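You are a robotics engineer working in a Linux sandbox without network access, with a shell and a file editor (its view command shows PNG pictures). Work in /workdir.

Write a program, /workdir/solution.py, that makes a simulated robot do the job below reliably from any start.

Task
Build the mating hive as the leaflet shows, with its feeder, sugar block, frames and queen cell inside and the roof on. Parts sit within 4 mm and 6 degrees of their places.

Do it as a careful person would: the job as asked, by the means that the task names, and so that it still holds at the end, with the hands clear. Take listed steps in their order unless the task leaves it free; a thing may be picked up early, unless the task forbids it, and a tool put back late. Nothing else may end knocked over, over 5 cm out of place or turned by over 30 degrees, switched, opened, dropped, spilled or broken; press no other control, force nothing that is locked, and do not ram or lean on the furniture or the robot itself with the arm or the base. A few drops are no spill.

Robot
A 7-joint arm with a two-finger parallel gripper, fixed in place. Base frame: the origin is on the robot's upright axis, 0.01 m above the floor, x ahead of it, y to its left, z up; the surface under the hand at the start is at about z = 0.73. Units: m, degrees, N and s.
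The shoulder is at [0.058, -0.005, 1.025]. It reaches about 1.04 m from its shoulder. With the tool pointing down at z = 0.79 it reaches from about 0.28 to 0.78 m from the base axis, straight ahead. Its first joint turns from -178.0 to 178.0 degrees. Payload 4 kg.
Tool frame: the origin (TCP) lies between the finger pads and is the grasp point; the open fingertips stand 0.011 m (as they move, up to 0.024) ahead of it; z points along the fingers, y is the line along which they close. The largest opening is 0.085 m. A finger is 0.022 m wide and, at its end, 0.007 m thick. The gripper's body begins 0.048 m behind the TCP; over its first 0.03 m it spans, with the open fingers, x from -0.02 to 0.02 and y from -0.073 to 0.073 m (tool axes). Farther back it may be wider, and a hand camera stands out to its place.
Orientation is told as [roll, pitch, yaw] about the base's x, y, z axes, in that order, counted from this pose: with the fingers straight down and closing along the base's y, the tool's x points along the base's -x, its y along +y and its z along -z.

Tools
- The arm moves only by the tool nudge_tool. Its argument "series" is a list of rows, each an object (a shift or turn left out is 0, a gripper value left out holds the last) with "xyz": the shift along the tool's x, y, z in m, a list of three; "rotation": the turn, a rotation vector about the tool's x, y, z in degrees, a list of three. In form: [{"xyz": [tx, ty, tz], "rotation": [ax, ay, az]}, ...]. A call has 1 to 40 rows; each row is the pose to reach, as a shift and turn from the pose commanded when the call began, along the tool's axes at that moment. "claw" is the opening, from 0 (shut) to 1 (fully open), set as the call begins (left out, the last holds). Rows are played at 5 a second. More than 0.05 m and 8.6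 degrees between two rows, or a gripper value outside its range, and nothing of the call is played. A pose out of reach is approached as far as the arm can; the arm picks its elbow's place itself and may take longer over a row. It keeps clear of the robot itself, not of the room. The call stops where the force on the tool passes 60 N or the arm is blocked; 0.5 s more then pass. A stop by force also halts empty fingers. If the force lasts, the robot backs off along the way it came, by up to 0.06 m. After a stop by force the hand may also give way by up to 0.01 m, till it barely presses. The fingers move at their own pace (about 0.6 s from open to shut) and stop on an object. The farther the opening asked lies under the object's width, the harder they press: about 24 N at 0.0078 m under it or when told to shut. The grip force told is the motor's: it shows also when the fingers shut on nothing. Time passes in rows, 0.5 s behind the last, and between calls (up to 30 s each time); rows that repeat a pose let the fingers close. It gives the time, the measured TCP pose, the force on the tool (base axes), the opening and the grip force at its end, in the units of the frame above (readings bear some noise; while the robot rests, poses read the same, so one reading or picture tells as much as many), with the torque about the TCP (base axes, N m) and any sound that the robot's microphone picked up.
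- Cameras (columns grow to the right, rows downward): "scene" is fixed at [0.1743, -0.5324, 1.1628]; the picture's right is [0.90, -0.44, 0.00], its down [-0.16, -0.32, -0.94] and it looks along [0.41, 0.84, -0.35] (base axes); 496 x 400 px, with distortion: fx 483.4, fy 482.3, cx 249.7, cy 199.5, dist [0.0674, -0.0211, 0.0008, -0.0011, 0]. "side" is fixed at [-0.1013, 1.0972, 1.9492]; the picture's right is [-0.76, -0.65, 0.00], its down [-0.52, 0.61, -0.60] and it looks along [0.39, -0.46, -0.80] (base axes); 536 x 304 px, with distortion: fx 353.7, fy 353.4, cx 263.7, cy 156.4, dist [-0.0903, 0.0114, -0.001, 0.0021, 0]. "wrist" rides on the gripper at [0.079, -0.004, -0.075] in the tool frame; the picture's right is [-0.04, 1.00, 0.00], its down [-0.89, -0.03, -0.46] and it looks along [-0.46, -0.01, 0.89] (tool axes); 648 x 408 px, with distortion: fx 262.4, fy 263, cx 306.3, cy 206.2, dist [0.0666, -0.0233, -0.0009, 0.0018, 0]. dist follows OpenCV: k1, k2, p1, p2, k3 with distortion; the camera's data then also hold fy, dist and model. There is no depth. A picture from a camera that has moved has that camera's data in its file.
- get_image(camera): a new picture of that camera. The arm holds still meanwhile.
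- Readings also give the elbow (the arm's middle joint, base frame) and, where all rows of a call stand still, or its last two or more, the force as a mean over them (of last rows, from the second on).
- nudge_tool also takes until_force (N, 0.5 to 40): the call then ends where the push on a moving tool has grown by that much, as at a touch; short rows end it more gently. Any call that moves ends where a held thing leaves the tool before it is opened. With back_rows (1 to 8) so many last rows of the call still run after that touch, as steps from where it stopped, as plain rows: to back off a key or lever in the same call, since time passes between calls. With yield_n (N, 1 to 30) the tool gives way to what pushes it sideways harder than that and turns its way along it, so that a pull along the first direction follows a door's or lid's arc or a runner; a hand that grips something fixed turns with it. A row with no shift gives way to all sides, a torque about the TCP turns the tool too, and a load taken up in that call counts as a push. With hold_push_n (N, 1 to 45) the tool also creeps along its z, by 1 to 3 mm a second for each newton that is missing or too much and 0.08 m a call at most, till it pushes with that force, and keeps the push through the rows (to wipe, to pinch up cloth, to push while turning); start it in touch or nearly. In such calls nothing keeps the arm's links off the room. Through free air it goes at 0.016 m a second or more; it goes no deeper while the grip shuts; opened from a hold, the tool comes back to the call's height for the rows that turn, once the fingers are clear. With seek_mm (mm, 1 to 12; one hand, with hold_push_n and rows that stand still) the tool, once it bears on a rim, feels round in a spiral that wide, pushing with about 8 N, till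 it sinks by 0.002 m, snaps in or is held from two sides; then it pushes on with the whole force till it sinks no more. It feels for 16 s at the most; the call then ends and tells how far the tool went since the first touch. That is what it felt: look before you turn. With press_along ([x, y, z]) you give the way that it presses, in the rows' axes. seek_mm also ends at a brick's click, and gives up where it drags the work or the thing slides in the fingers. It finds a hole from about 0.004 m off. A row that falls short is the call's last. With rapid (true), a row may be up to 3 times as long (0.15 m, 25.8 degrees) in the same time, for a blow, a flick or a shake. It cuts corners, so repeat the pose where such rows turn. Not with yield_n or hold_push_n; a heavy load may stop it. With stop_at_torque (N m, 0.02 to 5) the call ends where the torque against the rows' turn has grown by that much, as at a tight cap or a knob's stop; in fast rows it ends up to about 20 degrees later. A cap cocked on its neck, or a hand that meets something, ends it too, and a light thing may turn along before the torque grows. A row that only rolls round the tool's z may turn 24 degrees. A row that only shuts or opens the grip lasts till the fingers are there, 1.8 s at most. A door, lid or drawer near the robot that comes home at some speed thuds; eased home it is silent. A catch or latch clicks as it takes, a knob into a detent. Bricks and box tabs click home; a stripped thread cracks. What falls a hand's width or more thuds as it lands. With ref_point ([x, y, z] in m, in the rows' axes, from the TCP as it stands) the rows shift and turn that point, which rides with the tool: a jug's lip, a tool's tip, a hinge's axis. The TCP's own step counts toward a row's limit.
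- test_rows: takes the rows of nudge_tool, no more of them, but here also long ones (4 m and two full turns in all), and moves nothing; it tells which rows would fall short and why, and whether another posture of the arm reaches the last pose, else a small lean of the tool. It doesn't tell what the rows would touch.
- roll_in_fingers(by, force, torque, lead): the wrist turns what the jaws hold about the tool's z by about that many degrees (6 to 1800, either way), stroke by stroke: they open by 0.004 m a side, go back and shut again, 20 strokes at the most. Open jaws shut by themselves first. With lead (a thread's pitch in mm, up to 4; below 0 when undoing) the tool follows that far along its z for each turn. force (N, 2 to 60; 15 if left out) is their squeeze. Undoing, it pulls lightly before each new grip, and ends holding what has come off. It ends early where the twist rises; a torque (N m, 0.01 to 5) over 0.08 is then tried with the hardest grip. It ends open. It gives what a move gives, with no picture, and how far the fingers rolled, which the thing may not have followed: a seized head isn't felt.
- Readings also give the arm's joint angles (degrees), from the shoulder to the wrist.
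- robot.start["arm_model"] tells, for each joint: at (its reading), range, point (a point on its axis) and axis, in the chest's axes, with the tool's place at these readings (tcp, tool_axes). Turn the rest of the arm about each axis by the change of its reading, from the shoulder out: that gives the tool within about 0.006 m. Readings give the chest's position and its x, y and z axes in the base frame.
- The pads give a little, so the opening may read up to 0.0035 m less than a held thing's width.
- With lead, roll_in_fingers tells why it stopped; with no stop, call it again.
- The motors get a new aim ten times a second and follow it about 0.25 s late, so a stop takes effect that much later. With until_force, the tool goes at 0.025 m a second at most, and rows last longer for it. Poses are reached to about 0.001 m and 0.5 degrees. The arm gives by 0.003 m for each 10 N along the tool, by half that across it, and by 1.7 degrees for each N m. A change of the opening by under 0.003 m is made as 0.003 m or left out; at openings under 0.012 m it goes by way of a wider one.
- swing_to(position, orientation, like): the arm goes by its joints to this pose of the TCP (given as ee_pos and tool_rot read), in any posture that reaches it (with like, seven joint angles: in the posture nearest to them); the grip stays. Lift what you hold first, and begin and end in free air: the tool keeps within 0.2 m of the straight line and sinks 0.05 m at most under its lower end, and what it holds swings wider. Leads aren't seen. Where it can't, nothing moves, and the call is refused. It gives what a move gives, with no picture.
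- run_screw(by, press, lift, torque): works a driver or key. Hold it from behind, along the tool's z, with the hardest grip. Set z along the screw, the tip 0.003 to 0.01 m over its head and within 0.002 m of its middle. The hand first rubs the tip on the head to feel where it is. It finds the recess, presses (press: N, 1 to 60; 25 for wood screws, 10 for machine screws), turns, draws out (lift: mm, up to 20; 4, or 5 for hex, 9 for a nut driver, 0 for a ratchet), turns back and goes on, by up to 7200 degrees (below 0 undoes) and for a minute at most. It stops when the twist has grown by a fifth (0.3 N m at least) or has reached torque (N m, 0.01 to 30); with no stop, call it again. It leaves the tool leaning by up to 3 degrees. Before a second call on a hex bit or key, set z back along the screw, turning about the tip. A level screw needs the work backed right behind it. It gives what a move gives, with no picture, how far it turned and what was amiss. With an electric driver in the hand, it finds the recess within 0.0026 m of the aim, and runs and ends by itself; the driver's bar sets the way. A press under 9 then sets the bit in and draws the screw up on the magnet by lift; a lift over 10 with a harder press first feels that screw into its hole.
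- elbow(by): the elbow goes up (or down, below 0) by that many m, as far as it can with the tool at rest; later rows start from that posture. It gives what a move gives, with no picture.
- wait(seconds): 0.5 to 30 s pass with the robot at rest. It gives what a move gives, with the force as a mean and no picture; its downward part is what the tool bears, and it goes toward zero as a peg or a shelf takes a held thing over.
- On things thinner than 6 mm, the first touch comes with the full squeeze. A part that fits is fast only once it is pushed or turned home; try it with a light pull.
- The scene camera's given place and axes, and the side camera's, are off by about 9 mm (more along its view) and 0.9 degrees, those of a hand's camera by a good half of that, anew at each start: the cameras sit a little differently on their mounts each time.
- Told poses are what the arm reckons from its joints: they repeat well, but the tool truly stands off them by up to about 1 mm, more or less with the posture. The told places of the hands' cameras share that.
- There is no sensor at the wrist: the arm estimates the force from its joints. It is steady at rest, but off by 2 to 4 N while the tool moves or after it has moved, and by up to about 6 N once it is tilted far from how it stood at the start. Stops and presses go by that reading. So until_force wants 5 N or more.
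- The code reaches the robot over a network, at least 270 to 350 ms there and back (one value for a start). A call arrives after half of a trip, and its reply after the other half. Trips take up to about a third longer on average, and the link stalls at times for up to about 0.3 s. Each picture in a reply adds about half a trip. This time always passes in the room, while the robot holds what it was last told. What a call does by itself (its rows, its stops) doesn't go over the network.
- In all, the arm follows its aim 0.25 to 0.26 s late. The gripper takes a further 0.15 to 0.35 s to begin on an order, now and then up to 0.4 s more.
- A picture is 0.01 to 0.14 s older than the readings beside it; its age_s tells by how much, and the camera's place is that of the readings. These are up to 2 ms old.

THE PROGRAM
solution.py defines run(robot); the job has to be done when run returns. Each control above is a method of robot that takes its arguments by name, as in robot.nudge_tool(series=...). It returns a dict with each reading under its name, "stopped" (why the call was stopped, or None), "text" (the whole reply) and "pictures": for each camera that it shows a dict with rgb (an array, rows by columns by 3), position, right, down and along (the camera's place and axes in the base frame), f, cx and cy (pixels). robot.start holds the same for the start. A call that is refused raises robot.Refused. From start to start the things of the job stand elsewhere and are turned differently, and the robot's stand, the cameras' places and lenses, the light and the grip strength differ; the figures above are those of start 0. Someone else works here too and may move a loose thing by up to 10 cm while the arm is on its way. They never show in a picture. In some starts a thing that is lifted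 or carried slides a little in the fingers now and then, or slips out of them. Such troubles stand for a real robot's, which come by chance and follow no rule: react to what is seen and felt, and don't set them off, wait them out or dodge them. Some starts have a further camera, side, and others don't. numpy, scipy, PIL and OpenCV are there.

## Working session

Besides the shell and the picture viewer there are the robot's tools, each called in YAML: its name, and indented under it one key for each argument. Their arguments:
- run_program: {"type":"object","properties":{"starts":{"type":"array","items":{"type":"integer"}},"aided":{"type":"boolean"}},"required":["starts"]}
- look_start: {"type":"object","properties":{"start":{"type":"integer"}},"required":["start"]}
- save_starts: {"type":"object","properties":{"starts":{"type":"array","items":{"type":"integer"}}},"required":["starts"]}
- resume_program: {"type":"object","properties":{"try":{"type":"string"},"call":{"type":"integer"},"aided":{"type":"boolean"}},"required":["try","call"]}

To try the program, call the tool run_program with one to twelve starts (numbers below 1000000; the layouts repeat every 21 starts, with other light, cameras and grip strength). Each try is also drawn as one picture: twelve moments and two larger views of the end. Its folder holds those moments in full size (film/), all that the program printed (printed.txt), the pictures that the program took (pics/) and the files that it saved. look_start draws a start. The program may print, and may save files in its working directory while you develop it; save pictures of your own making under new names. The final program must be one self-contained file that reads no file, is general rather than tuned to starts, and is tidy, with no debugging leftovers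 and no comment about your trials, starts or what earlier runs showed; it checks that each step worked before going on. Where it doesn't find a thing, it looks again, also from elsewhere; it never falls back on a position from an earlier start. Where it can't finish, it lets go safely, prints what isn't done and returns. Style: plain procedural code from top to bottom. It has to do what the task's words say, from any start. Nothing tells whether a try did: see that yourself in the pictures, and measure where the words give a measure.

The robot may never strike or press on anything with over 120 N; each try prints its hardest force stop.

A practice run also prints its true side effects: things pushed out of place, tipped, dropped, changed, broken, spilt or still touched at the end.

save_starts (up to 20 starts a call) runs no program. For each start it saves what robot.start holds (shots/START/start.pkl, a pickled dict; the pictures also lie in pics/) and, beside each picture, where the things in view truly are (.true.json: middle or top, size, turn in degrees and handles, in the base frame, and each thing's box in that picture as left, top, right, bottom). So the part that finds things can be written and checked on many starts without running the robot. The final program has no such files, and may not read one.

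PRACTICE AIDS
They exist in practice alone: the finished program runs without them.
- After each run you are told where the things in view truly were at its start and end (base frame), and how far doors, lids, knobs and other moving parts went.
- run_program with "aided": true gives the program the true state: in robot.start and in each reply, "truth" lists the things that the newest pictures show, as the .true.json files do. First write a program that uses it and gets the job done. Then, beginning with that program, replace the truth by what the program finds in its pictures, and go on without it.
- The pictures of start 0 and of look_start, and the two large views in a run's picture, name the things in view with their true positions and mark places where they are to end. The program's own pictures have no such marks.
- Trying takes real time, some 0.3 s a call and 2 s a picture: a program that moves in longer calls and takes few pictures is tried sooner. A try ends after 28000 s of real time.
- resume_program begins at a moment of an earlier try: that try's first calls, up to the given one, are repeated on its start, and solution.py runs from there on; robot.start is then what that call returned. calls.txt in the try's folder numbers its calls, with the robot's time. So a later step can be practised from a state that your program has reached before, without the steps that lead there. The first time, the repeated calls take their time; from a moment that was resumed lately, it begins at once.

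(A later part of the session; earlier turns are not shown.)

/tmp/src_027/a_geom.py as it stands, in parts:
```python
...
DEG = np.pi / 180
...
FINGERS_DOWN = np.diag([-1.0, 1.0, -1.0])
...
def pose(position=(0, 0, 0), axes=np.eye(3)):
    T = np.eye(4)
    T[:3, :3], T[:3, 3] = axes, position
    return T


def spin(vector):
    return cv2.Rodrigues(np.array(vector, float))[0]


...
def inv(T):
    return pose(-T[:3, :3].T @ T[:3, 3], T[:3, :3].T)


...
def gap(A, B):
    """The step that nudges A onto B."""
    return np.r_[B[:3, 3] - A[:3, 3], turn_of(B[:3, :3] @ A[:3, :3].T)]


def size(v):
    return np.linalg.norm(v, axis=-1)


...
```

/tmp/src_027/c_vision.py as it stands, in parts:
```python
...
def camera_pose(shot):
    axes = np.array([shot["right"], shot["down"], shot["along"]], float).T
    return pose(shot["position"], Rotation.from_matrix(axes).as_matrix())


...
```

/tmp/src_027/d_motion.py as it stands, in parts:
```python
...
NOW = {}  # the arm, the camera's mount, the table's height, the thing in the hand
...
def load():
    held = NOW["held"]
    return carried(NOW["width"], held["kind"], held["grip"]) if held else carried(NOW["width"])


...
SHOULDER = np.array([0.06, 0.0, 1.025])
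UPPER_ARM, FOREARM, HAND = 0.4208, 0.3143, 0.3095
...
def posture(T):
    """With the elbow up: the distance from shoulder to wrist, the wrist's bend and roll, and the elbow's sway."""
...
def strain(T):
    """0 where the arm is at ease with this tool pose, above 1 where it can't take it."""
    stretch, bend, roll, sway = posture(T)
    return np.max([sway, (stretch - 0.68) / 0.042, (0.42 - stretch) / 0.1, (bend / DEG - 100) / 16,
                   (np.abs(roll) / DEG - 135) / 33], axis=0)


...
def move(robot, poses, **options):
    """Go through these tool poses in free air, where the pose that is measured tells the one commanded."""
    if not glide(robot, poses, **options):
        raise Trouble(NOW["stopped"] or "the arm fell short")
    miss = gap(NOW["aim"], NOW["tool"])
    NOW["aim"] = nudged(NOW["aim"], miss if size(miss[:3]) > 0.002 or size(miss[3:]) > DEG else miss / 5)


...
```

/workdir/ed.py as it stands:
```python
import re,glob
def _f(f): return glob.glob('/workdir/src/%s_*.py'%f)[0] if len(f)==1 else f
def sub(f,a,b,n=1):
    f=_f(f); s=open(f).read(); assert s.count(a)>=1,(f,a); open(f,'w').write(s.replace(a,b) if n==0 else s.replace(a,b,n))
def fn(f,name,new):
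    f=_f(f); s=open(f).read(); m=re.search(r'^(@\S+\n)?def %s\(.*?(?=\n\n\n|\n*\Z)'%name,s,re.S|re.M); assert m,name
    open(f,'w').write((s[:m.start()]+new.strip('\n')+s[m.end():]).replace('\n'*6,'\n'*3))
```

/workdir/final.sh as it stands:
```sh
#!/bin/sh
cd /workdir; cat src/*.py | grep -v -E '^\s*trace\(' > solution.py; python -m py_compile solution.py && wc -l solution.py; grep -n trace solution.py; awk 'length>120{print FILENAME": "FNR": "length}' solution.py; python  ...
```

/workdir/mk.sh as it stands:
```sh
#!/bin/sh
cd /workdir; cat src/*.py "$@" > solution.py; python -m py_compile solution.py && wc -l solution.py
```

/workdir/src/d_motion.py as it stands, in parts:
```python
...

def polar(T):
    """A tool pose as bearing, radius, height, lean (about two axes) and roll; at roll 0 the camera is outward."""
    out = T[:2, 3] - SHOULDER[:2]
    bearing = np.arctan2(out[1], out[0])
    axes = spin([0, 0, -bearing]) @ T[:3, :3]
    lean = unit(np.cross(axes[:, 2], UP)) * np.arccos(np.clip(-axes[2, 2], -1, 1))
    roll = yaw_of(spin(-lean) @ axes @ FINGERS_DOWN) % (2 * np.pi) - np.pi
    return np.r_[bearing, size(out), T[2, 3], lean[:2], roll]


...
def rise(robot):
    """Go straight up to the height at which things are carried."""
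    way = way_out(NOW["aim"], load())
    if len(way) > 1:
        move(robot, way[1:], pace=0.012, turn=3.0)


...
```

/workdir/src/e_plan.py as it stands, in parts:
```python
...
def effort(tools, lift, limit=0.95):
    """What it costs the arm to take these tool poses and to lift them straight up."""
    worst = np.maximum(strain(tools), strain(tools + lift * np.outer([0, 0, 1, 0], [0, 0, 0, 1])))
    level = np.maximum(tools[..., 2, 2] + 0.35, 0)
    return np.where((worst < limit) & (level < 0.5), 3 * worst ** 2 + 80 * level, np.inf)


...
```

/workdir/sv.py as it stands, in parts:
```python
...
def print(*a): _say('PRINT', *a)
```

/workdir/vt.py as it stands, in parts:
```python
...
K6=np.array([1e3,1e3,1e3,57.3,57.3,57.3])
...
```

View /workdir/runs/027_start152/film.png

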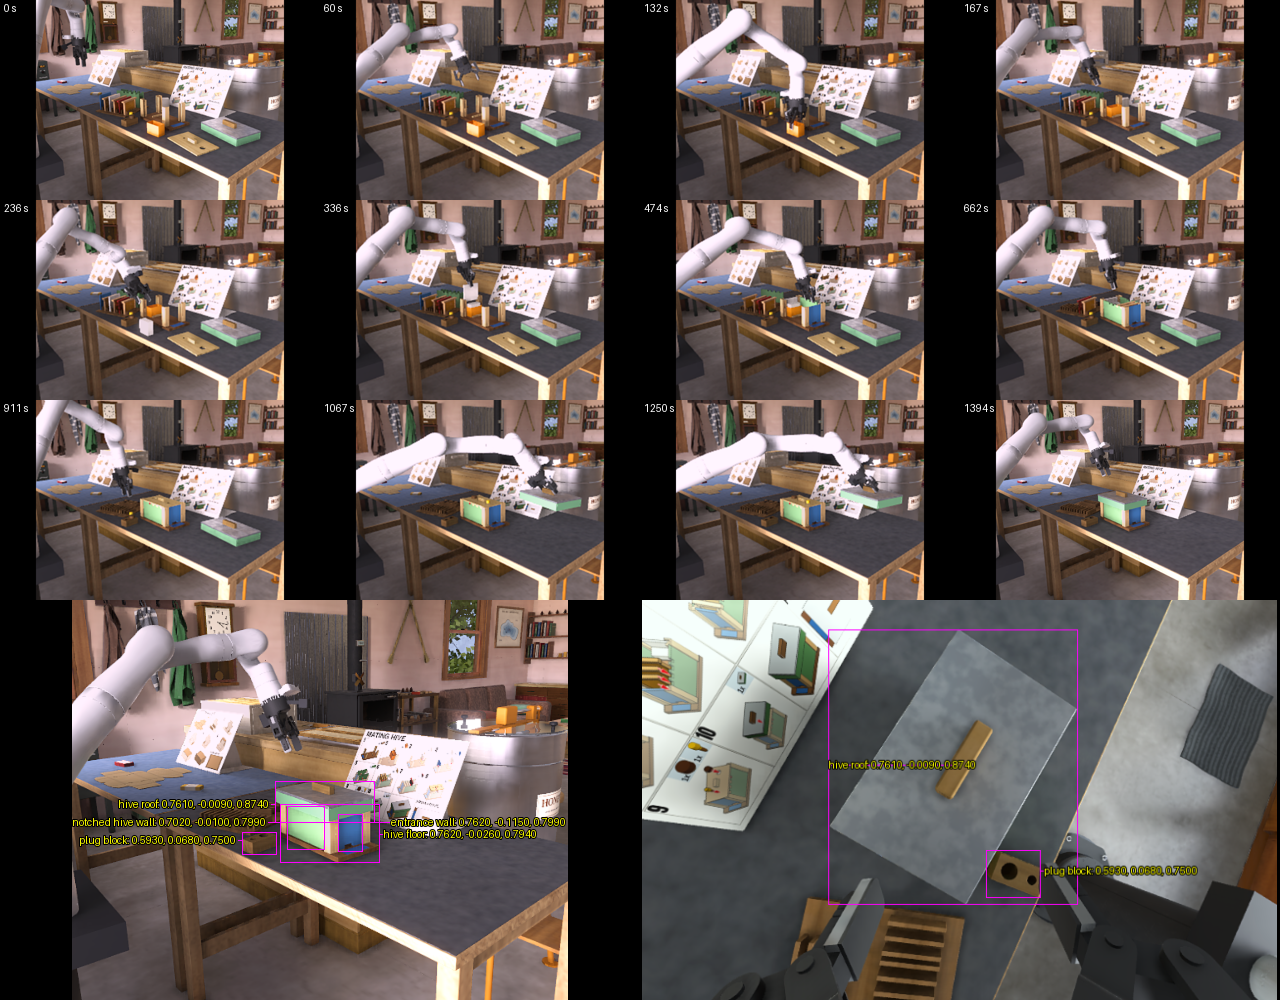

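```bash
cd /workdir && ./mk.sh dev.py
```

```text
2014 solution.py
```

run_program:
  starts: [152,153,157]
  aided: true

```text
start 152: the program ran to its end; ended at 1245 s after 544 calls; force stops 0; side effects: none; picture: runs/028_start152/film.png
truly, at the start (base frame, m): hive floor middle [0.763, -0.026, 0.794], turned 90.0 degrees; notched hive wall middle [0.758, 0.356, 0.791], turned 110.0 degrees; notched hive wall middle [0.801, 0.372, 0.791], turned 110.0 degrees; entrance wall middle [0.621, 0.411, 0.791], turned 110.0 degrees; end wall middle [0.648, 0.336, 0.791], turned 110.0 degrees; comb frame middle [0.634, 0.374, 0.785], turned 110.0 degrees; comb frame middle [0.662, 0.299, 0.785], turned 110.0 degrees; comb frame middle [0.69, 0.224, 0.785], turned 110.0 degrees; queen excluder middle [0.676, 0.261, 0.785], turned 110.0 degrees; hive feeder middle [0.621, -0.137, 0.762], turned -173.0 degrees; sugar block middle [0.918, 0.173, 0.769], turned -121.0 degrees; inner cover middle [0.684, -0.333, 0.744], turned -95.0 degrees; queen cell middle [0.644, 0.134, 0.754], turned -137.0 degrees; feed hole bung middle [0.611, 0.07, 0.771], turned -71.0 degrees; hive roof middle [0.902, -0.371, 0.765], turned -98.0 degrees; hive parts stand middle [0.702, 0.335, 0.748], turned -70.0 degrees
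truly, at the end (base frame, m): hive floor middle [0.762, -0.026, 0.794], turned 90.0 degrees; notched hive wall middle [0.823, -0.011, 0.799], turned 90.0 degrees; notched hive wall middle [0.702, -0.01, 0.799], turned 90.0 degrees; entrance wall middle [0.762, -0.114, 0.799], turned 90.0 degrees; end wall middle [0.762, 0.095, 0.799], turned 90.0 degrees; comb frame middle [0.762, -0.085, 0.805], turned 90.0 degrees; comb frame middle [0.762, -0.014, 0.805], turned 90.0 degrees; comb frame middle [0.762, -0.049, 0.805], turned 90.0 degrees; queen excluder middle [0.762, 0.018, 0.805], turned 90.0 degrees; hive feeder middle [0.762, 0.065, 0.778], turned 90.0 degrees; sugar block middle [0.76, 0.066, 0.789], turned -90.0 degrees; inner cover middle [0.762, -0.01, 0.86], turned 90.0 degrees; queen cell middle [0.762, -0.067, 0.848], turned -106.0 degrees; feed hole bung middle [0.763, 0.062, 0.86], turned -101.0 degrees; hive roof middle [0.761, -0.01, 0.874], turned -90.0 degrees; plug block middle [0.593, 0.068, 0.75], turned 8.0 degrees
roof: stopped in row 16: the arm was blocked; the commanded pose is now the measured one; trying again
roof: stopped in row 13: the arm was blocked; the commanded pose is now the measured one; trying again
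The hive is built.
real 1086 cpu 173 pictures 165 sim 1244

start 153: the program ran to its end; ended at 1088 s after 481 calls; force stops 0; side effects: none; picture: runs/028_start153/film.png
truly, at the start (base frame, m): hive floor middle [0.409, 0.405, 0.804], turned -25.0 degrees; notched hive wall middle [0.198, 0.643, 0.801], turned 145.0 degrees; notched hive wall middle [0.224, 0.68, 0.801], turned 145.0 degrees; entrance wall middle [0.053, 0.609, 0.801], turned -35.0 degrees; end wall middle [0.119, 0.564, 0.801], turned -35.0 degrees; comb frame middle [0.086, 0.586, 0.795], turned 145.0 degrees; comb frame middle [0.152, 0.541, 0.795], turned 145.0 degrees; comb frame middle [0.218, 0.495, 0.795], turned 145.0 degrees; queen excluder middle [0.185, 0.518, 0.795], turned 145.0 degrees; hive feeder middle [0.46, 0.522, 0.772], turned 66.0 degrees; sugar block middle [0.234, 0.307, 0.779], turned 127.0 degrees; inner cover middle [0.597, 0.108, 0.754], turned -32.0 degrees; queen cell middle [0.636, 0.487, 0.764], turned -89.0 degrees; feed hole bung middle [0.382, 0.204, 0.781], turned -139.0 degrees; hive roof middle [0.822, 0.279, 0.775], turned 70.0 degrees; hive parts stand middle [0.164, 0.593, 0.758], turned -35.0 degrees
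truly, at the end (base frame, m): hive floor middle [0.409, 0.405, 0.804], turned -25.0 degrees; notched hive wall middle [0.449, 0.453, 0.809], turned -25.0 degrees; notched hive wall middle [0.398, 0.344, 0.809], turned -25.0 degrees; entrance wall middle [0.328, 0.442, 0.809], turned -25.0 degrees; end wall middle [0.519, 0.353, 0.809], turned -25.0 degrees; comb frame middle [0.355, 0.429, 0.815], turned 155.0 degrees; comb frame middle [0.42, 0.4, 0.815], turned 155.0 degrees; comb frame middle [0.388, 0.415, 0.815], turned 155.0 degrees; queen excluder middle [0.449, 0.387, 0.815], turned 155.0 degrees; hive feeder middle [0.493, 0.366, 0.788], turned 155.0 degrees; sugar block middle [0.493, 0.366, 0.799], turned 155.0 degrees; inner cover middle [0.423, 0.398, 0.87], turned -25.0 degrees; queen cell middle [0.372, 0.422, 0.858], turned -54.0 degrees; feed hole bung middle [0.489, 0.367, 0.869], turned -135.0 degrees; hive roof middle [0.423, 0.396, 0.883], turned 155.0 degrees; leaflet middle [0.572, 0.708, 0.875], turned -37.0 degrees
roof: stopped in row 9: the held thing left the tool; the commanded pose is now the measured one; trying again
The hive is built.
real 977 cpu 184 pictures 150 sim 1087

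start 157: the program ran to its end; ended at 1218 s after 517 calls; force stops 0; side effects: none; picture: runs/028_start157/film.png
truly, at the start (base frame, m): hive floor middle [0.686, -0.102, 0.797], turned -101.0 degrees; notched hive wall middle [0.714, 0.239, 0.794], turned 78.0 degrees; notched hive wall middle [0.78, 0.216, 0.794], turned 80.0 degrees; entrance wall middle [0.645, 0.343, 0.794], turned -100.0 degrees; end wall middle [0.631, 0.264, 0.794], turned -100.0 degrees; comb frame middle [0.638, 0.304, 0.788], turned 80.0 degrees; comb frame middle [0.624, 0.225, 0.788], turned 80.0 degrees; comb frame middle [0.609, 0.146, 0.788], turned 80.0 degrees; queen excluder middle [0.616, 0.186, 0.788], turned 79.0 degrees; hive feeder middle [0.49, 0.09, 0.765], turned -14.0 degrees; sugar block middle [0.557, -0.006, 0.772], turned -1.0 degrees; inner cover middle [0.559, -0.391, 0.747], turned 76.0 degrees; queen cell middle [0.82, -0.099, 0.757], turned -29.0 degrees; feed hole bung middle [0.529, -0.196, 0.774], turned -80.0 degrees; hive roof middle [0.816, -0.464, 0.769], turned -134.0 degrees; plug block middle [0.537, -0.18, 0.753], turned -117.0 degrees
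truly, at the end (base frame, m): hive floor middle [0.667, -0.102, 0.797], turned -89.0 degrees; notched hive wall middle [0.728, -0.117, 0.802], turned -89.0 degrees; notched hive wall middle [0.608, -0.119, 0.802], turned -89.0 degrees; entrance wall middle [0.666, -0.013, 0.802], turned -89.0 degrees; end wall middle [0.669, -0.223, 0.802], turned -89.0 degrees; comb frame middle [0.667, -0.044, 0.808], turned 91.0 degrees; comb frame middle [0.667, -0.079, 0.808], turned 90.0 degrees; comb frame middle [0.668, -0.115, 0.808], turned 90.0 degrees; queen excluder middle [0.668, -0.146, 0.808], turned 91.0 degrees; hive feeder middle [0.669, -0.193, 0.781], turned -89.0 degrees; sugar block middle [0.668, -0.194, 0.792], turned -89.0 degrees; inner cover middle [0.668, -0.118, 0.863], turned -88.0 degrees; queen cell middle [0.666, -0.061, 0.851], turned -109.0 degrees; feed hole bung middle [0.67, -0.19, 0.862], turned -167.0 degrees; hive roof middle [0.667, -0.119, 0.877], turned -89.0 degrees; plug block middle [0.537, -0.18, 0.753], turned -117.0 degrees
frame: stopped in row 7: the held thing left the tool; the commanded pose is now the measured one; trying again
The hive is built.
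real 1150 cpu 275 pictures 157 sim 1218
```

```bash
cd /workdir && ./final.sh >/dev/null 2>&1; cat > bl.py <<'E'
from vt import *
L=pickle.load(open('runs/028_start152/log.pkl','rb'))
def T_(r): return pose(r['ee_pos'],Rotation.from_euler('xyz',r['tool_rot'],degrees=True).as_matrix()@FINGERS_DOWN)
for i,(n,kw,r,x) in enumerate(L):
    if 'blocked' in (r.get('stopped') or ''):
        for j in (i-2,i,i+1):
            n,kw,r,x=L[j]
            if 'ee_pos' in r: print(j,n,len(kw.get('series',[])),r['t'],r['ee_pos'],r['tool_rot'],r['wrist_force'],r['joint angles'],np.array(posture(T_(r))).round(3).tolist(),strain(T_(r)).round(2))
        n,kw,r,x=L[i]; A=T_(L[i-2][2]); print(r['text'][:300])
        for row in kw['series'][-6:]:
            B=A@pose(row['xyz'],spin(np.array(row['rotation'])*DEG)); print('   ',gap(T_(r),B)*K6,posture(B)[0].round(4))
E
python bl.py
```

```text
477 nudge_tool 1 1087.5 [0.895, -0.3701, 0.7942] [0.1, 44.9, 172.4] [-0.1, -0.5, -0.2] [-32.7, 78.0, -15.9, 32.2, -7.2, 29.3, 32.5] [0.706, 0.539, 0.724, 0.0] 0.62
479 nudge_tool 16 1092.6 [0.8881, -0.3656, 0.8904] [-1.8, 41.7, 171.2] [-0.2, -2.6, -5.3] [-31.3, 72.2, -12.7, 24.8, -6.5, 45.1, 26.4] [0.718, 0.803, 0.529, 0.0] 0.91
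480 nudge_tool 8 1095.1 [0.8893, -0.3667, 0.9679] [-0.5, 45.3, 172.1] [-0.5, -1.5, -2.1] [-31.6, 66.7, -12.9, 25.4, -6.6, 46.3, 26.0] [0.717, 0.821, 0.524, 0.0] 0.88
t: 1092.6
ee_pos: [0.8881, -0.3656, 0.8904]
tool_rot: [-1.8, 41.7, 171.2]
wrist_force: [-0.2, -2.6, -5.3]
moment: [0.28, -0.07, 0.41]
gripper_width: 0.0799
grasp_force: 23.3
joint angles: [-31.3, 72.2, -12.7, 24.8, -6.5, 45.1, 26.4]
elbow: [0.3991, -0.213, 1.1549]
joints allow a turn about the tool'
    [ 7.13 -4.28 23.67 -1.83 -2.97 -0.1 ] 0.7145
    [ 7.15 -4.26 35.2  -1.83 -2.97 -0.1 ] 0.7163
    [ 7.17 -4.24 46.72 -1.88 -3.1  -0.1 ] 0.7177
    [ 7.2  -4.22 58.25 -2.12 -3.63 -0.1 ] 0.7174
    [ 7.21 -4.2  65.16 -2.23 -3.88 -0.11] 0.7175
    [ 7.22 -4.2  68.05 -2.23 -3.88 -0.11] 0.7181
499 nudge_tool 13 1147.2 [0.8929, -0.3685, 0.916] [-0.5, 44.1, 172.2] [-0.1, -1.3, -5.4] [-31.4, 70.3, -12.7, 26.0, -7.1, 43.4, 27.3] [0.716, 0.771, 0.55, 0.0] 0.86
500 nudge_tool 6 1149.9 [0.8926, -0.3691, 0.9652] [0.3, 45.5, 172.8] [1.3, -0.7, -4.7] [-31.3, 67.5, -12.3, 24.1, -6.9, 46.4, 26.4] [0.719, 0.823, 0.525, 0.0] 0.93Traceback (most recent call last):
  File "/workdir/bl.py", line 9, in <module>
    n,kw,r,x=L[i]; A=T_(L[i-2][2]); print(r['text'][:300])
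                     ~~^^^^^^^^^^^
  File "/workdir/bl.py", line 3, in T_
    def T_(r): return pose(r['ee_pos'],Rotation.from_euler('xyz',r['tool_rot'],degrees=True).as_matrix()@FINGERS_DOWN)
                           ~^^^^^^^^^^
KeyError: 'ee_pos'
```

```bash
cd /workdir && cat > bl.py <<'E'
from vt import *
def T_(r): return pose(r['ee_pos'],Rotation.from_euler('xyz',r['tool_rot'],degrees=True).as_matrix()@FINGERS_DOWN)
out=[]
for d in glob.glob('runs/01[3-9]*')+glob.glob('runs/02*'):
    try: L=pickle.load(open(d+'/log.pkl','rb'))
    except Exception: continue
    A=None
    for i,(n,kw,r,x) in enumerate(L):
        if n=='nudge_tool' and A is not None and 'until_force' not in kw and 'left the' not in (r['stopped'] or ''):
            row=kw['series'][-1]; B=A@pose(row['xyz'],spin(np.array(row['rotation'])*DEG)); g=gap(A,B); rad=size(B[:2,3]-SHOULDER[:2])
            if g[2]>0.04 and size(g[:2])<0.01 and rad>0.85 and (r['wrist_force'][2]<-2.5 or gap(T_(r),B)[2]>0.002): out.append((round(rad,3),d[5:],i,len(kw['series']),'dz %.0f lag %.1f'%(g[2]*1e3,gap(T_(r),B)[2]*1e3),r['wrist_force'][2],'w%.0f'%(r['gripper_width']*1e3),r['joint angles'][1:4],'st %.3f'%posture(B)[0],(r['stopped'] or '')[18:38]))
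        if 'ee_pos' in r: A=T_(r)
for o in sorted(out): print(*o)
E
python bl.py | tail -40
```

```text
0.857 015_start63 424 16 dz 163 lag -0.3 -3.3 w20 [62.8, 14.8, 30.6] st 0.708 
0.858 013_start42 410 16 dz 160 lag -0.3 -3.6 w20 [62.7, 4.3, 30.9] st 0.709 
0.858 017_start84 417 16 dz 163 lag 0.4 -3.7 w20 [62.8, 10.2, 30.6] st 0.710 
0.858 025_start126 422 16 dz 164 lag -0.2 -4.5 w20 [62.7, 13.5, 30.4] st 0.710 
0.861 028_start152 72 15 dz 155 lag 1.0 -3.9 w37 [68.4, 18.0, 24.7] st 0.718 
0.862 020_start89 63 16 dz 156 lag 1.1 -3.2 w37 [68.6, 15.2, 23.7] st 0.720 
0.862 025_start131 71 15 dz 155 lag 0.8 -3.8 w37 [68.6, 19.9, 24.4] st 0.721 
0.878 015_start55 426 16 dz 165 lag -0.3 -5.1 w20 [64.2, 13.0, 26.9] st 0.718 
0.879 017_start76 438 16 dz 165 lag 0.5 -3.6 w20 [64.6, 3.8, 25.7] st 0.718 
0.881 020_start115 579 16 dz 164 lag -0.4 -3.0 w80 [62.7, 9.4, 30.8] st 0.709 
0.882 016_start73 585 16 dz 162 lag -0.0 -3.8 w80 [63.2, 18.0, 30.7] st 0.710 
0.882 028_start157 493 16 dz 163 lag -0.1 -4.2 w80 [63.4, 19.5, 30.3] st 0.710 
0.883 014_start52 410 16 dz 163 lag 0.4 -3.5 w80 [63.3, 13.8, 29.9] st 0.712 
0.905 016_start68 411 7 dz 65 lag 26.7 -3.0 w80 [70.0, 15.9, 24.3] st 0.719 
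0.913 014_start47 589 16 dz 164 lag 0.7 -3.9 w80 [64.2, 16.8, 36.0] st 0.701 
0.913 016_start68 410 16 dz 164 lag 82.2 -0.2 w80 [72.9, 15.8, 24.6] st 0.717  the arm was blocked
0.914 020_start89 462 16 dz 164 lag 1.6 -4.0 w80 [64.2, 13.4, 35.6] st 0.702 
0.914 028_start152 479 16 dz 164 lag 68.0 -5.3 w80 [72.2, -12.7, 24.8] st 0.718  the arm was blocked
0.914 028_start152 489 14 dz 132 lag 19.6 -5.9 w80 [68.8, -12.7, 25.6] st 0.716 
0.917 028_start152 499 13 dz 128 lag 44.9 -5.4 w80 [70.3, -12.7, 26.0] st 0.717  the arm was blocked
```

```bash
cd /workdir && python - <<'E'
from ed import *
sub('d','''def polar(T):''','''def overhang(T):
    """By how much the hand stands farther out than the shoulder lifts it briskly with a load."""
    return np.maximum(size(T[..., :2, 3] - 0.735 * HAND * T[..., :2, 2] - SHOULDER[:2]) - 0.75, 0)


def polar(T):''')
sub('d','''        move(robot, way[1:], pace=0.012, turn=3.0)''','''        move(robot, way[1:], pace=0.003 if NOW["held"] and overhang(way[0]) else 0.012, turn=3.0)''')
sub('e','''3 * worst ** 2 + 80 * level, np.inf)''','''3 * worst ** 2 + 80 * level + 1200 * overhang(tools), np.inf)''')
E
python p1.py 5 10 13; grep -h "PLAN ('roof" runs/014_start47/trace.txt runs/020_start89/trace.txt runs/028_start152/trace.txt | cut -c1-100
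cat > cp.py <<'E'
from vt import *
import json
d=sys.argv[1]; F=sorted(glob.glob(d+'/pics/*_wrist.json'),key=lambda f:int(f.split('/')[-1].split('_')[0]))
L=pickle.load(open(sys.argv[2]+'/log.pkl','rb')); st=L[0][2]
M=inv(pose(st['ee_pos'],Rotation.from_euler('xyz',st['tool_rot'],degrees=True).as_matrix()@FINGERS_DOWN))@camera_pose(st['pictures']['wrist'])
for f in F[-int(sys.argv[3]):]:
    T=camera_pose(json.load(open(f)))@inv(M); print(f.split('/')[-1][:3],(polar(T)*[57.3,1e3,1e3,57.3,57.3,57.3]).round().astype(int),(np.array(posture(T))*[1e3,57.3,57.3,100]).round().astype(int),strain(T).round(2))
E
python cp.py runs/027_start153 runs/028_start153 26; tail -75 runs/027_start153/calls.txt | awk '{printf "%s:%s:%s ", $1,$2,substr($4,1,1)}'
```

```text
5 L suga 27/50 Pt 2/10 | side 8/20* | side 9/30* | cove 15/0 Pt 1/10 | roof 8/50* 5s
10 L side 21/5 Pf 6/10* | cove 0/0* | quee 11/10 | roof 6/40* 3s
13 L feed 13/30* | side 8/15 | side 7/35 2s
 579 1326.5 PLAN ('roof', 0, 0, 108.4) cost 8.4 width 79.0 tilt 50  q [-40.6  34.8 -20.2  95.5 -46.0
 606 1390.2 PLAN ('roof', 0, 0, 108.4) cost 2.0 width 79.0 tilt 10  q [ 15.5  50.8  25.3  35.5  -6.9
 451 1037.9 PLAN ('roof', 0, 0, 108.4) cost 8.3 width 79.0 tilt 50  q [ 16.0  51.9   7.4  43.5  19.9
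 469 1063.5 PLAN ('roof', 0, 0, 108.4) cost 8.2 width 79.0 tilt 45  q [ 22.0  55.2  28.2  39.0   2.7
 511 1178.9 PLAN ('roof', 0, 0, 108.4) cost 2.1 width 79.0 tilt 10  q [ -2.9  55.7  17.8  60.2  34.2
345 [ 56 565 959 -11  10 -57] [664  92 -63   0] 0.0
348 [ 75 516 922   0   0 -20] [556  63 -20   0] 0.0
351 [ 80 549 889   0   0 -25] [576  62 -25   0] 0.0
354 [ 80 549 850   0   0 -25] [566  57 -25   0] 0.0
359 [ 89 582 998 -24   4 -86] [665  92 -99   0] 0.0
361 [  87  570 1004  -11   10   71] [687 101  67   0] 0.17
364 [ 71 434 968  28 -23  87] [398  49 145   0] 0.31
368 [ 83 481 951 -72  -5  -7] [548  95 -65   0] 0.0
371 [ 91 475 877 -72   4 -14] [577  96 -69   0] 0.0
374 [ 84 475 839 -72  -4  -7] [551  89 -74   0] 0.0
378 [ 84 535 987 -73  -3  -8] [601 100 -54   0] 0.0
382 [ 84 474 874 -72  -4  -8] [546  90 -72   0] 0.0
385 [ 84 474 850 -72  -4  -8] [549  89 -74   0] 0.0
387 [ 84 474 838 -72  -4  -8] [553  89 -74   0] 0.0
392 [ 83 478 951 -72  -4  -7] [547  95 -64   0] 0.0
395 [ 91 474 878 -72   5 -14] [578  96 -69   0] 0.0
398 [ 84 473 839 -72  -4  -8] [553  89 -74   0] 0.0
402 [ 84 533 988 -72  -3  -8] [600 100 -54   0] 0.0
406 [ 84 473 875 -72  -4  -8] [546  91 -72   0] 0.0
409 [ 84 472 856 -72  -4  -8] [549  90 -73   0] 0.0
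413 [ 85 533 987 -72  -3  -8] [602 100 -54   0] 0.0
416 [ 84 472 875 -72  -4  -8] [546  91 -71   0] 0.0
419 [ 84 473 855 -72  -4  -8] [550  90 -73   0] 0.0
424 [ 84 532 986 -73  -3  -8] [602 100 -54   0] 0.02
427 [ 84 472 874 -72  -4  -8] [547  91 -72   0] 0.0
430 [ 84 472 855 -73  -4  -8] [549  90 -74   0] 0.0
330:786.1:n 331:786.5:g 332:790.6:n 333:792.0:n 334:793.5:n 335:793.9:g 336:796.5:n 337:803.1:n 338:803.5:g 339:806.0:n 340:809.0:n 341:809.4:g 342:812.2:n 343:812.6:g 344:814.5:n 345:817.8:n 346:820.0:n 347:821.2:n 348:821.6:g 349:823.3:n 350:828.1:n 351:828.5:g 352:835.7:n 353:837.2:n 354:837.6:g 355:841.7:n 356:843.7:n 357:845.3:n 358:845.7:g 359:847.6:n 360:854.2:n 361:854.5:g 362:857.0:n 363:860.2:n 364:860.5:g 365:862.9:n 366:866.1:n 367:867.6:n 368:867.9:g 369:870.7:n 370:877.4:n 371:877.7:g 372:880.3:n 373:883.6:n 374:884.0:g 375:886.3:n 376:889.6:n 377:891.1:n 378:891.5:g 379:894.4:n 380:901.1:n 381:901.5:g 382:904.0:n 383:907.2:n 384:907.5:g 385:909.9:n 386:913.1:n 387:915.4:n 388:916.6:n 389:917.9:n 390:919.1:n 391:920.3:n 392:921.6:n 393:922.8:n 394:924.1:n 395:925.3:n 396:926.5:n 397:927.7:n 398:928.9:n 399:930.1:n 400:931.5:n 401:932.7:n 402:939.0:n 403:940.5:n 404:943.1:n 
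```

View /workdir/runs/027_start153/film.png

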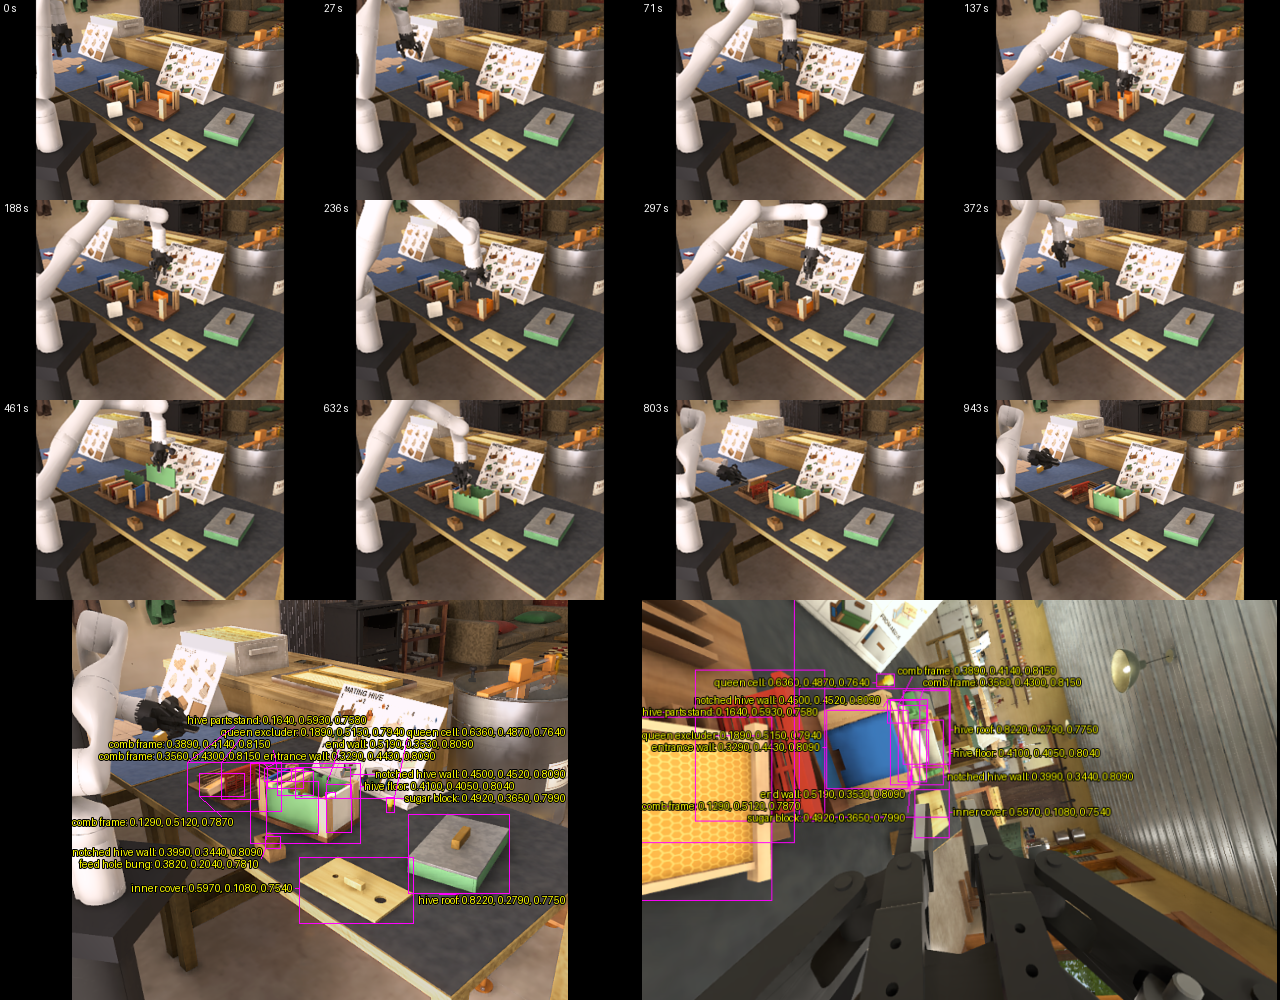

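```bash
cd /workdir && ls && wc -l src/*.py && cat final.sh && cat src/d_motion.py
```

```text
__pycache__
aid.py
bl.py
c1.py
cal.pkl
cp.py
ct.py
d1.py
dev.py
e1.py
ed.py
ex1.py
ex2.py
ex3.py
ex4.py
ex_lib.py
fake.py
fin.py
final.sh
fit0.py
fit1.py
fit2.py
g1.py
g2.py
g3.py
g4.py
g5.py
g6.py
hs.py
kin.py
lab.py
lay.py
lb.py
leaf.pkl
lf.py
lg.py
lib0.py
ln.py
ln2.py
ln3.py
mk.sh
ng.sh
p1.py
p2.py
p3.py
p4.py
p5.py
p6.py
pics
q1.py
q2.py
q3.py
q4.py
q5.py
q6.py
q7.py
rect.py
runs
shots
sl.py
sl_lab.py
sm.sh
solution.py
src
st.py
start0
sv.py
t.py
t1.py
t2.py
tl.py
un.py
v
vt.py
vw.py
   85 src/a_geom.py
  144 src/b_models.py
  429 src/c_vision.py
  233 src/d_motion.py
  289 src/e_plan.py
  177 src/f_look.py
  237 src/g_find.py
  347 src/h_job.py
 1941 total
#!/bin/sh
cd /workdir; cat src/*.py | grep -v -E '^\s*trace\(' > solution.py; python -m py_compile solution.py && wc -l solution.py; grep -n trace solution.py; awk 'length>120{print FILENAME": "FNR": "length}' solution.py; python -m pyflakes solution.py 2>&1 | head


# ---------------------------------------------------------------- what is known

NOW = {}  # the arm, the camera's mount, the table's height, the thing in the hand
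THINGS = []  # each with its kind and pose; "seat" in the floor's axes once built in, "grip" in the tool's while held


class Trouble(Exception):
    """A step didn't work out."""


def all_of(kind):
    return [thing for thing in THINGS if thing["kind"] == kind]


def all_but(*some):
    return [thing for thing in THINGS if not any(thing is one for one in some)]


def boxes_of(things):
    """The boxes that the hand has to keep clear of: the table and these things."""
    rows = [boxes([slab(3000, 3000, -50, 0)], pose(UP * NOW["table"]))]
    for thing in things:
        rows.append(boxes(SHAPES[thing["kind"]], thing["pose"]))
        if thing["kind"] == "leaflet":
            rows[-1][:, 3:6] += 0.012
    return np.concatenate(rows)


def moved_boxes(rows, T):
    return np.c_[put(T, rows[:, :3]), rows[:, 3:6], (rows[:, 6:].reshape(-1, 3) @ T[:3, :3].T).reshape(-1, 9)]


def carried(width, kind=None, grip=None):
    """The boxes of the hand and of what it holds, in the tool's axes."""
    return np.concatenate([boxes(hand_shape(width), np.eye(4))] + ([boxes(SHAPES[kind], grip)] if kind else []))


def load():
    held = NOW["held"]
    return carried(NOW["width"], held["kind"], held["grip"]) if held else carried(NOW["width"])


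def room_along(way, rows, obstacles):
    return min(clearance(moved_boxes(rows, T), obstacles) for T in way)


# ---------------------------------------------------------------- ways of the arm

SHOULDER = np.array([0.06, 0.0, 1.025])
UPPER_ARM, FOREARM, HAND = 0.4208, 0.3143, 0.3095
FULL_OPENING = 0.085
HEADROOM = 0.025


def posture(T):
    """With the elbow up: the distance from shoulder to wrist, the wrist's bend and roll, and the elbow's sway."""
    fingers = T[..., :3, 2]
    reach = T[..., :3, 3] - HAND * fingers - SHOULDER
    stretch, ahead, aside = size(reach), unit(reach), unit(np.cross(UP, reach))
    level = np.clip((stretch ** 2 + FOREARM ** 2 - UPPER_ARM ** 2) / (2 * stretch * FOREARM), -1, 1)[..., None]
    forearm = ahead * level + np.cross(aside, ahead) * np.sqrt(1 - level ** 2)
    under = np.cross(aside, forearm)
    straight = np.maximum(0.3 - dot(fingers, under), 0)
    hinge = np.cross(forearm, fingers + straight[..., None] * under)
    return (stretch, np.arccos(np.clip(dot(forearm, fingers), -1, 1)),
            np.arctan2(dot(hinge, T[..., :3, 0]), -dot(hinge, T[..., :3, 1])),
            straight * (0.5 + 2 * np.abs(dot(fingers, aside))))


def strain(T):
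    """0 where the arm is at ease with this tool pose, above 1 where it can't take it."""
    stretch, bend, roll, sway = posture(T)
    return np.max([sway, (stretch - 0.68) / 0.042, (0.42 - stretch) / 0.1, (bend / DEG - 100) / 16,
                   (np.abs(roll) / DEG - 135) / 33], axis=0)


def overhang(T):
    """By how much the hand stands farther out than the shoulder lifts it briskly with a load."""
    return np.maximum(size(T[..., :2, 3] - 0.735 * HAND * T[..., :2, 2] - SHOULDER[:2]) - 0.75, 0)


def polar(T):
    """A tool pose as bearing, radius, height, lean (about two axes) and roll; at roll 0 the camera is outward."""
    out = T[:2, 3] - SHOULDER[:2]
    bearing = np.arctan2(out[1], out[0])
    axes = spin([0, 0, -bearing]) @ T[:3, :3]
    lean = unit(np.cross(axes[:, 2], UP)) * np.arccos(np.clip(-axes[2, 2], -1, 1))
    roll = yaw_of(spin(-lean) @ axes @ FINGERS_DOWN) % (2 * np.pi) - np.pi
    return np.r_[bearing, size(out), T[2, 3], lean[:2], roll]


def from_polar(bearing, radius, height, sway=0.0, lean=0.0, roll=0.0):
    return pose([SHOULDER[0] + radius * np.cos(bearing), SHOULDER[1] + radius * np.sin(bearing), height],
                spin([0, 0, bearing]) @ spin([sway, lean, 0]) @ spin([0, 0, roll + np.pi]) @ FINGERS_DOWN)


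def eased(T):
    """T, leaning in or out about the TCP by as little as the arm needs to take it."""
    if strain(T) < 0.95:
        return T
    angles, across = np.arange(-50, 51), unit(np.cross(UP, T[:3, 3] - SHOULDER))
    options = np.tile(T, (len(angles), 1, 1))
    options[:, :3, :3] = Rotation.from_rotvec(np.outer(angles * DEG, across)).as_matrix() @ T[:3, :3]
    return options[np.argmin(np.abs(angles) + 1000 * np.maximum(strain(options) - 0.95, 0))]


def depth_under(T, rows):
    """How far the lowest of these boxes hangs below the height at which things are carried."""
    return NOW["skyline"] + HEADROOM - put(T, corners(rows))[:, 2].min()


def way_out(T, rows, along=UP):
    """The way from T in a straight line to the height at which things are carried."""
    way = [T]
    while (depth := depth_under(way[-1], rows)) > MM:
        way.append(eased(shifted(T, way[-1][:3, 3] - T[:3, 3] + along * min(depth / along[2], 0.02))))
    return way


def way_across(A, B, rows):
    """A way round the robot from A to B, above the things on the table; None if there is none."""
    first, last, obstacles = polar(A), polar(B), boxes_of(all_but(NOW["held"]))
    height, ends = max(first[2], last[2]), [(first, posture(A)[2]), (last, posture(B)[2])]
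    for end, wrist_roll in ends:
        end[5] += 2 * np.pi * round((wrist_roll - end[5]) / (2 * np.pi))
    detours = [[]] + [[np.r_[end[0], radius, height + rise, 0, 0, wrist_roll] for end, wrist_roll in ends]
                      for radius, rise in ((0.52, 0.0), (0.45, 0.1))]
    least = min(0.015, room_along([A, B], rows, obstacles) - 3 * MM)
    for detour in detours:
        stops, way = [first] + detour + [last], []
        for a, b in zip(stops, stops[1:]):
            count = 1 + int(np.max(np.abs(b - a) / [4 * DEG, 0.03, 0.03, 6 * DEG, 6 * DEG, 8 * DEG]))
            way += [from_polar(*between) for between in np.linspace(a, b, count + 1)[1:]]
        way = [eased(raised(T, max(depth_under(T, rows), 0))) for T in way[:-1]] + [B]
        steady = np.abs(np.diff(posture(np.array([A] + way))[2])).max() < 1
        if steady and strain(np.array(way[:-1] or way)).max() < 1.1 and room_along(way, rows, obstacles) > least:
            return way
    return None


# ---------------------------------------------------------------- moving the arm

def note(reply):
    """Take in the readings of a reply."""
    axes = Rotation.from_euler("xyz", reply["tool_rot"], degrees=True).as_matrix() @ FINGERS_DOWN
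    NOW.update(tool=pose(reply["ee_pos"], axes), width=reply["gripper_width"], joints=reply["joint angles"],
               force=np.array(reply["wrist_force"]), stopped=reply["stopped"] or "")
    if NOW["held"]:
        NOW["held"]["pose"] = NOW["tool"] @ NOW["held"]["grip"]
    tops = [extent(t["kind"], t["pose"])[:, 2].max() for t in all_but(NOW["held"], *all_of("leaflet"))]
    NOW["skyline"] = max(tops + [NOW["table"] + 0.13])


def play(robot, poses, **options):
    """One call of the arm through these tool poses; keeps track of the pose that is commanded."""
    start = NOW["aim"]
    steps = [inv(start) @ T for T in poses]
    reply = robot.nudge_tool(series=[dict(xyz=T[:3, 3].tolist(), rotation=(turn_of(T) / DEG).tolist())
                                     for T in steps], **options)
    note(reply)
    arrived = not NOW["stopped"] and "out of reach" not in reply["text"]
    NOW["aim"] = poses[-1] if arrived else NOW["tool"]
    if row := re.search(r"row (\d+).*row's line", NOW["stopped"]):
        A, B = ([start] + list(poses))[int(row[1]) - 1:][:2]
        way = gap(A, B)
        NOW["aim"] = shifted(A, unit(way[:3]) * dot(gap(A, NOW["tool"])[:3], unit(way[:3])))
    return arrived


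def glide(robot, poses, pace=0.03, turn=6.0, **options):
    """Go through these tool poses, by `pace` metres and `turn` degrees a row at most; False if stopped."""
    poses = [NOW["aim"]] + list(poses)
    legs = [gap(A, B) for A, B in zip(poses, poses[1:])]
    marks = np.r_[0, np.cumsum([max(size(g[:3]) / pace, size(g[3:]) / DEG / turn, 1e-6) for g in legs])]
    calls = int(marks[-1] // 37) + 1
    for call in range(calls):
        length = marks[-1] / calls
        speeds = np.ones(int(np.ceil(length)))
        if pace > 0.005 and length > 2:
            speeds = np.r_[0.4, speeds[1:], 0.6, 0.25]
        rows = []
        for mark in length * (call + np.cumsum(speeds) / speeds.sum()):
            k = min(np.searchsorted(marks, mark), len(legs)) - 1
            rows.append(nudged(poses[k], legs[k] * (mark - marks[k]) / (marks[k + 1] - marks[k])))
        if not play(robot, rows, **options):
            return False
    return True


def set_opening(robot, width):
    play(robot, [NOW["aim"]], claw=float(np.clip(width / FULL_OPENING, 0, 1)))


def move(robot, poses, **options):
    """Go through these tool poses in free air, where the pose that is measured tells the one commanded."""
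    if not glide(robot, poses, **options):
        raise Trouble(NOW["stopped"] or "the arm fell short")
    miss = gap(NOW["aim"], NOW["tool"])
    NOW["aim"] = nudged(NOW["aim"], miss if size(miss[:3]) > 0.002 or size(miss[3:]) > DEG else miss / 5)


def feel(robot, poses, pace=0.004, force=8):
    """Go through these tool poses slowly; False if the hand met something."""
    return glide(robot, poses, pace, 2.0, until_force=force)


def rise(robot):
    """Go straight up to the height at which things are carried."""
    way = way_out(NOW["aim"], load())
    if len(way) > 1:
        move(robot, way[1:], pace=0.003 if NOW["held"] and overhang(way[0]) else 0.012, turn=3.0)


def travel(robot, T):
    """Go to a tool pose above the things on the table."""
    rise(robot)
    way = way_across(NOW["aim"], T, load())
    if way is None:
        raise Trouble("no free way")
    move(robot, way, pace=0.035, turn=7.5)
    if abs(NOW["joints"][2]) > 30:
        note(robot.elbow(by=0.15))


def unwind(robot, T):
    """Take the plain posture, with the elbow up, at the tool pose T."""
    bearing, *_, roll = polar(T)
    turn = Rotation.from_matrix(T[:3, :3] @ FINGERS_DOWN).as_euler("xyz", degrees=True)
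    note(robot.swing_to(position=T[:3, 3].tolist(), orientation=turn.tolist(),
                        like=[bearing / DEG, 20, 0, 85, 0, 70, -roll / DEG]))
    NOW["aim"] = NOW["tool"] if NOW["stopped"] else T
```

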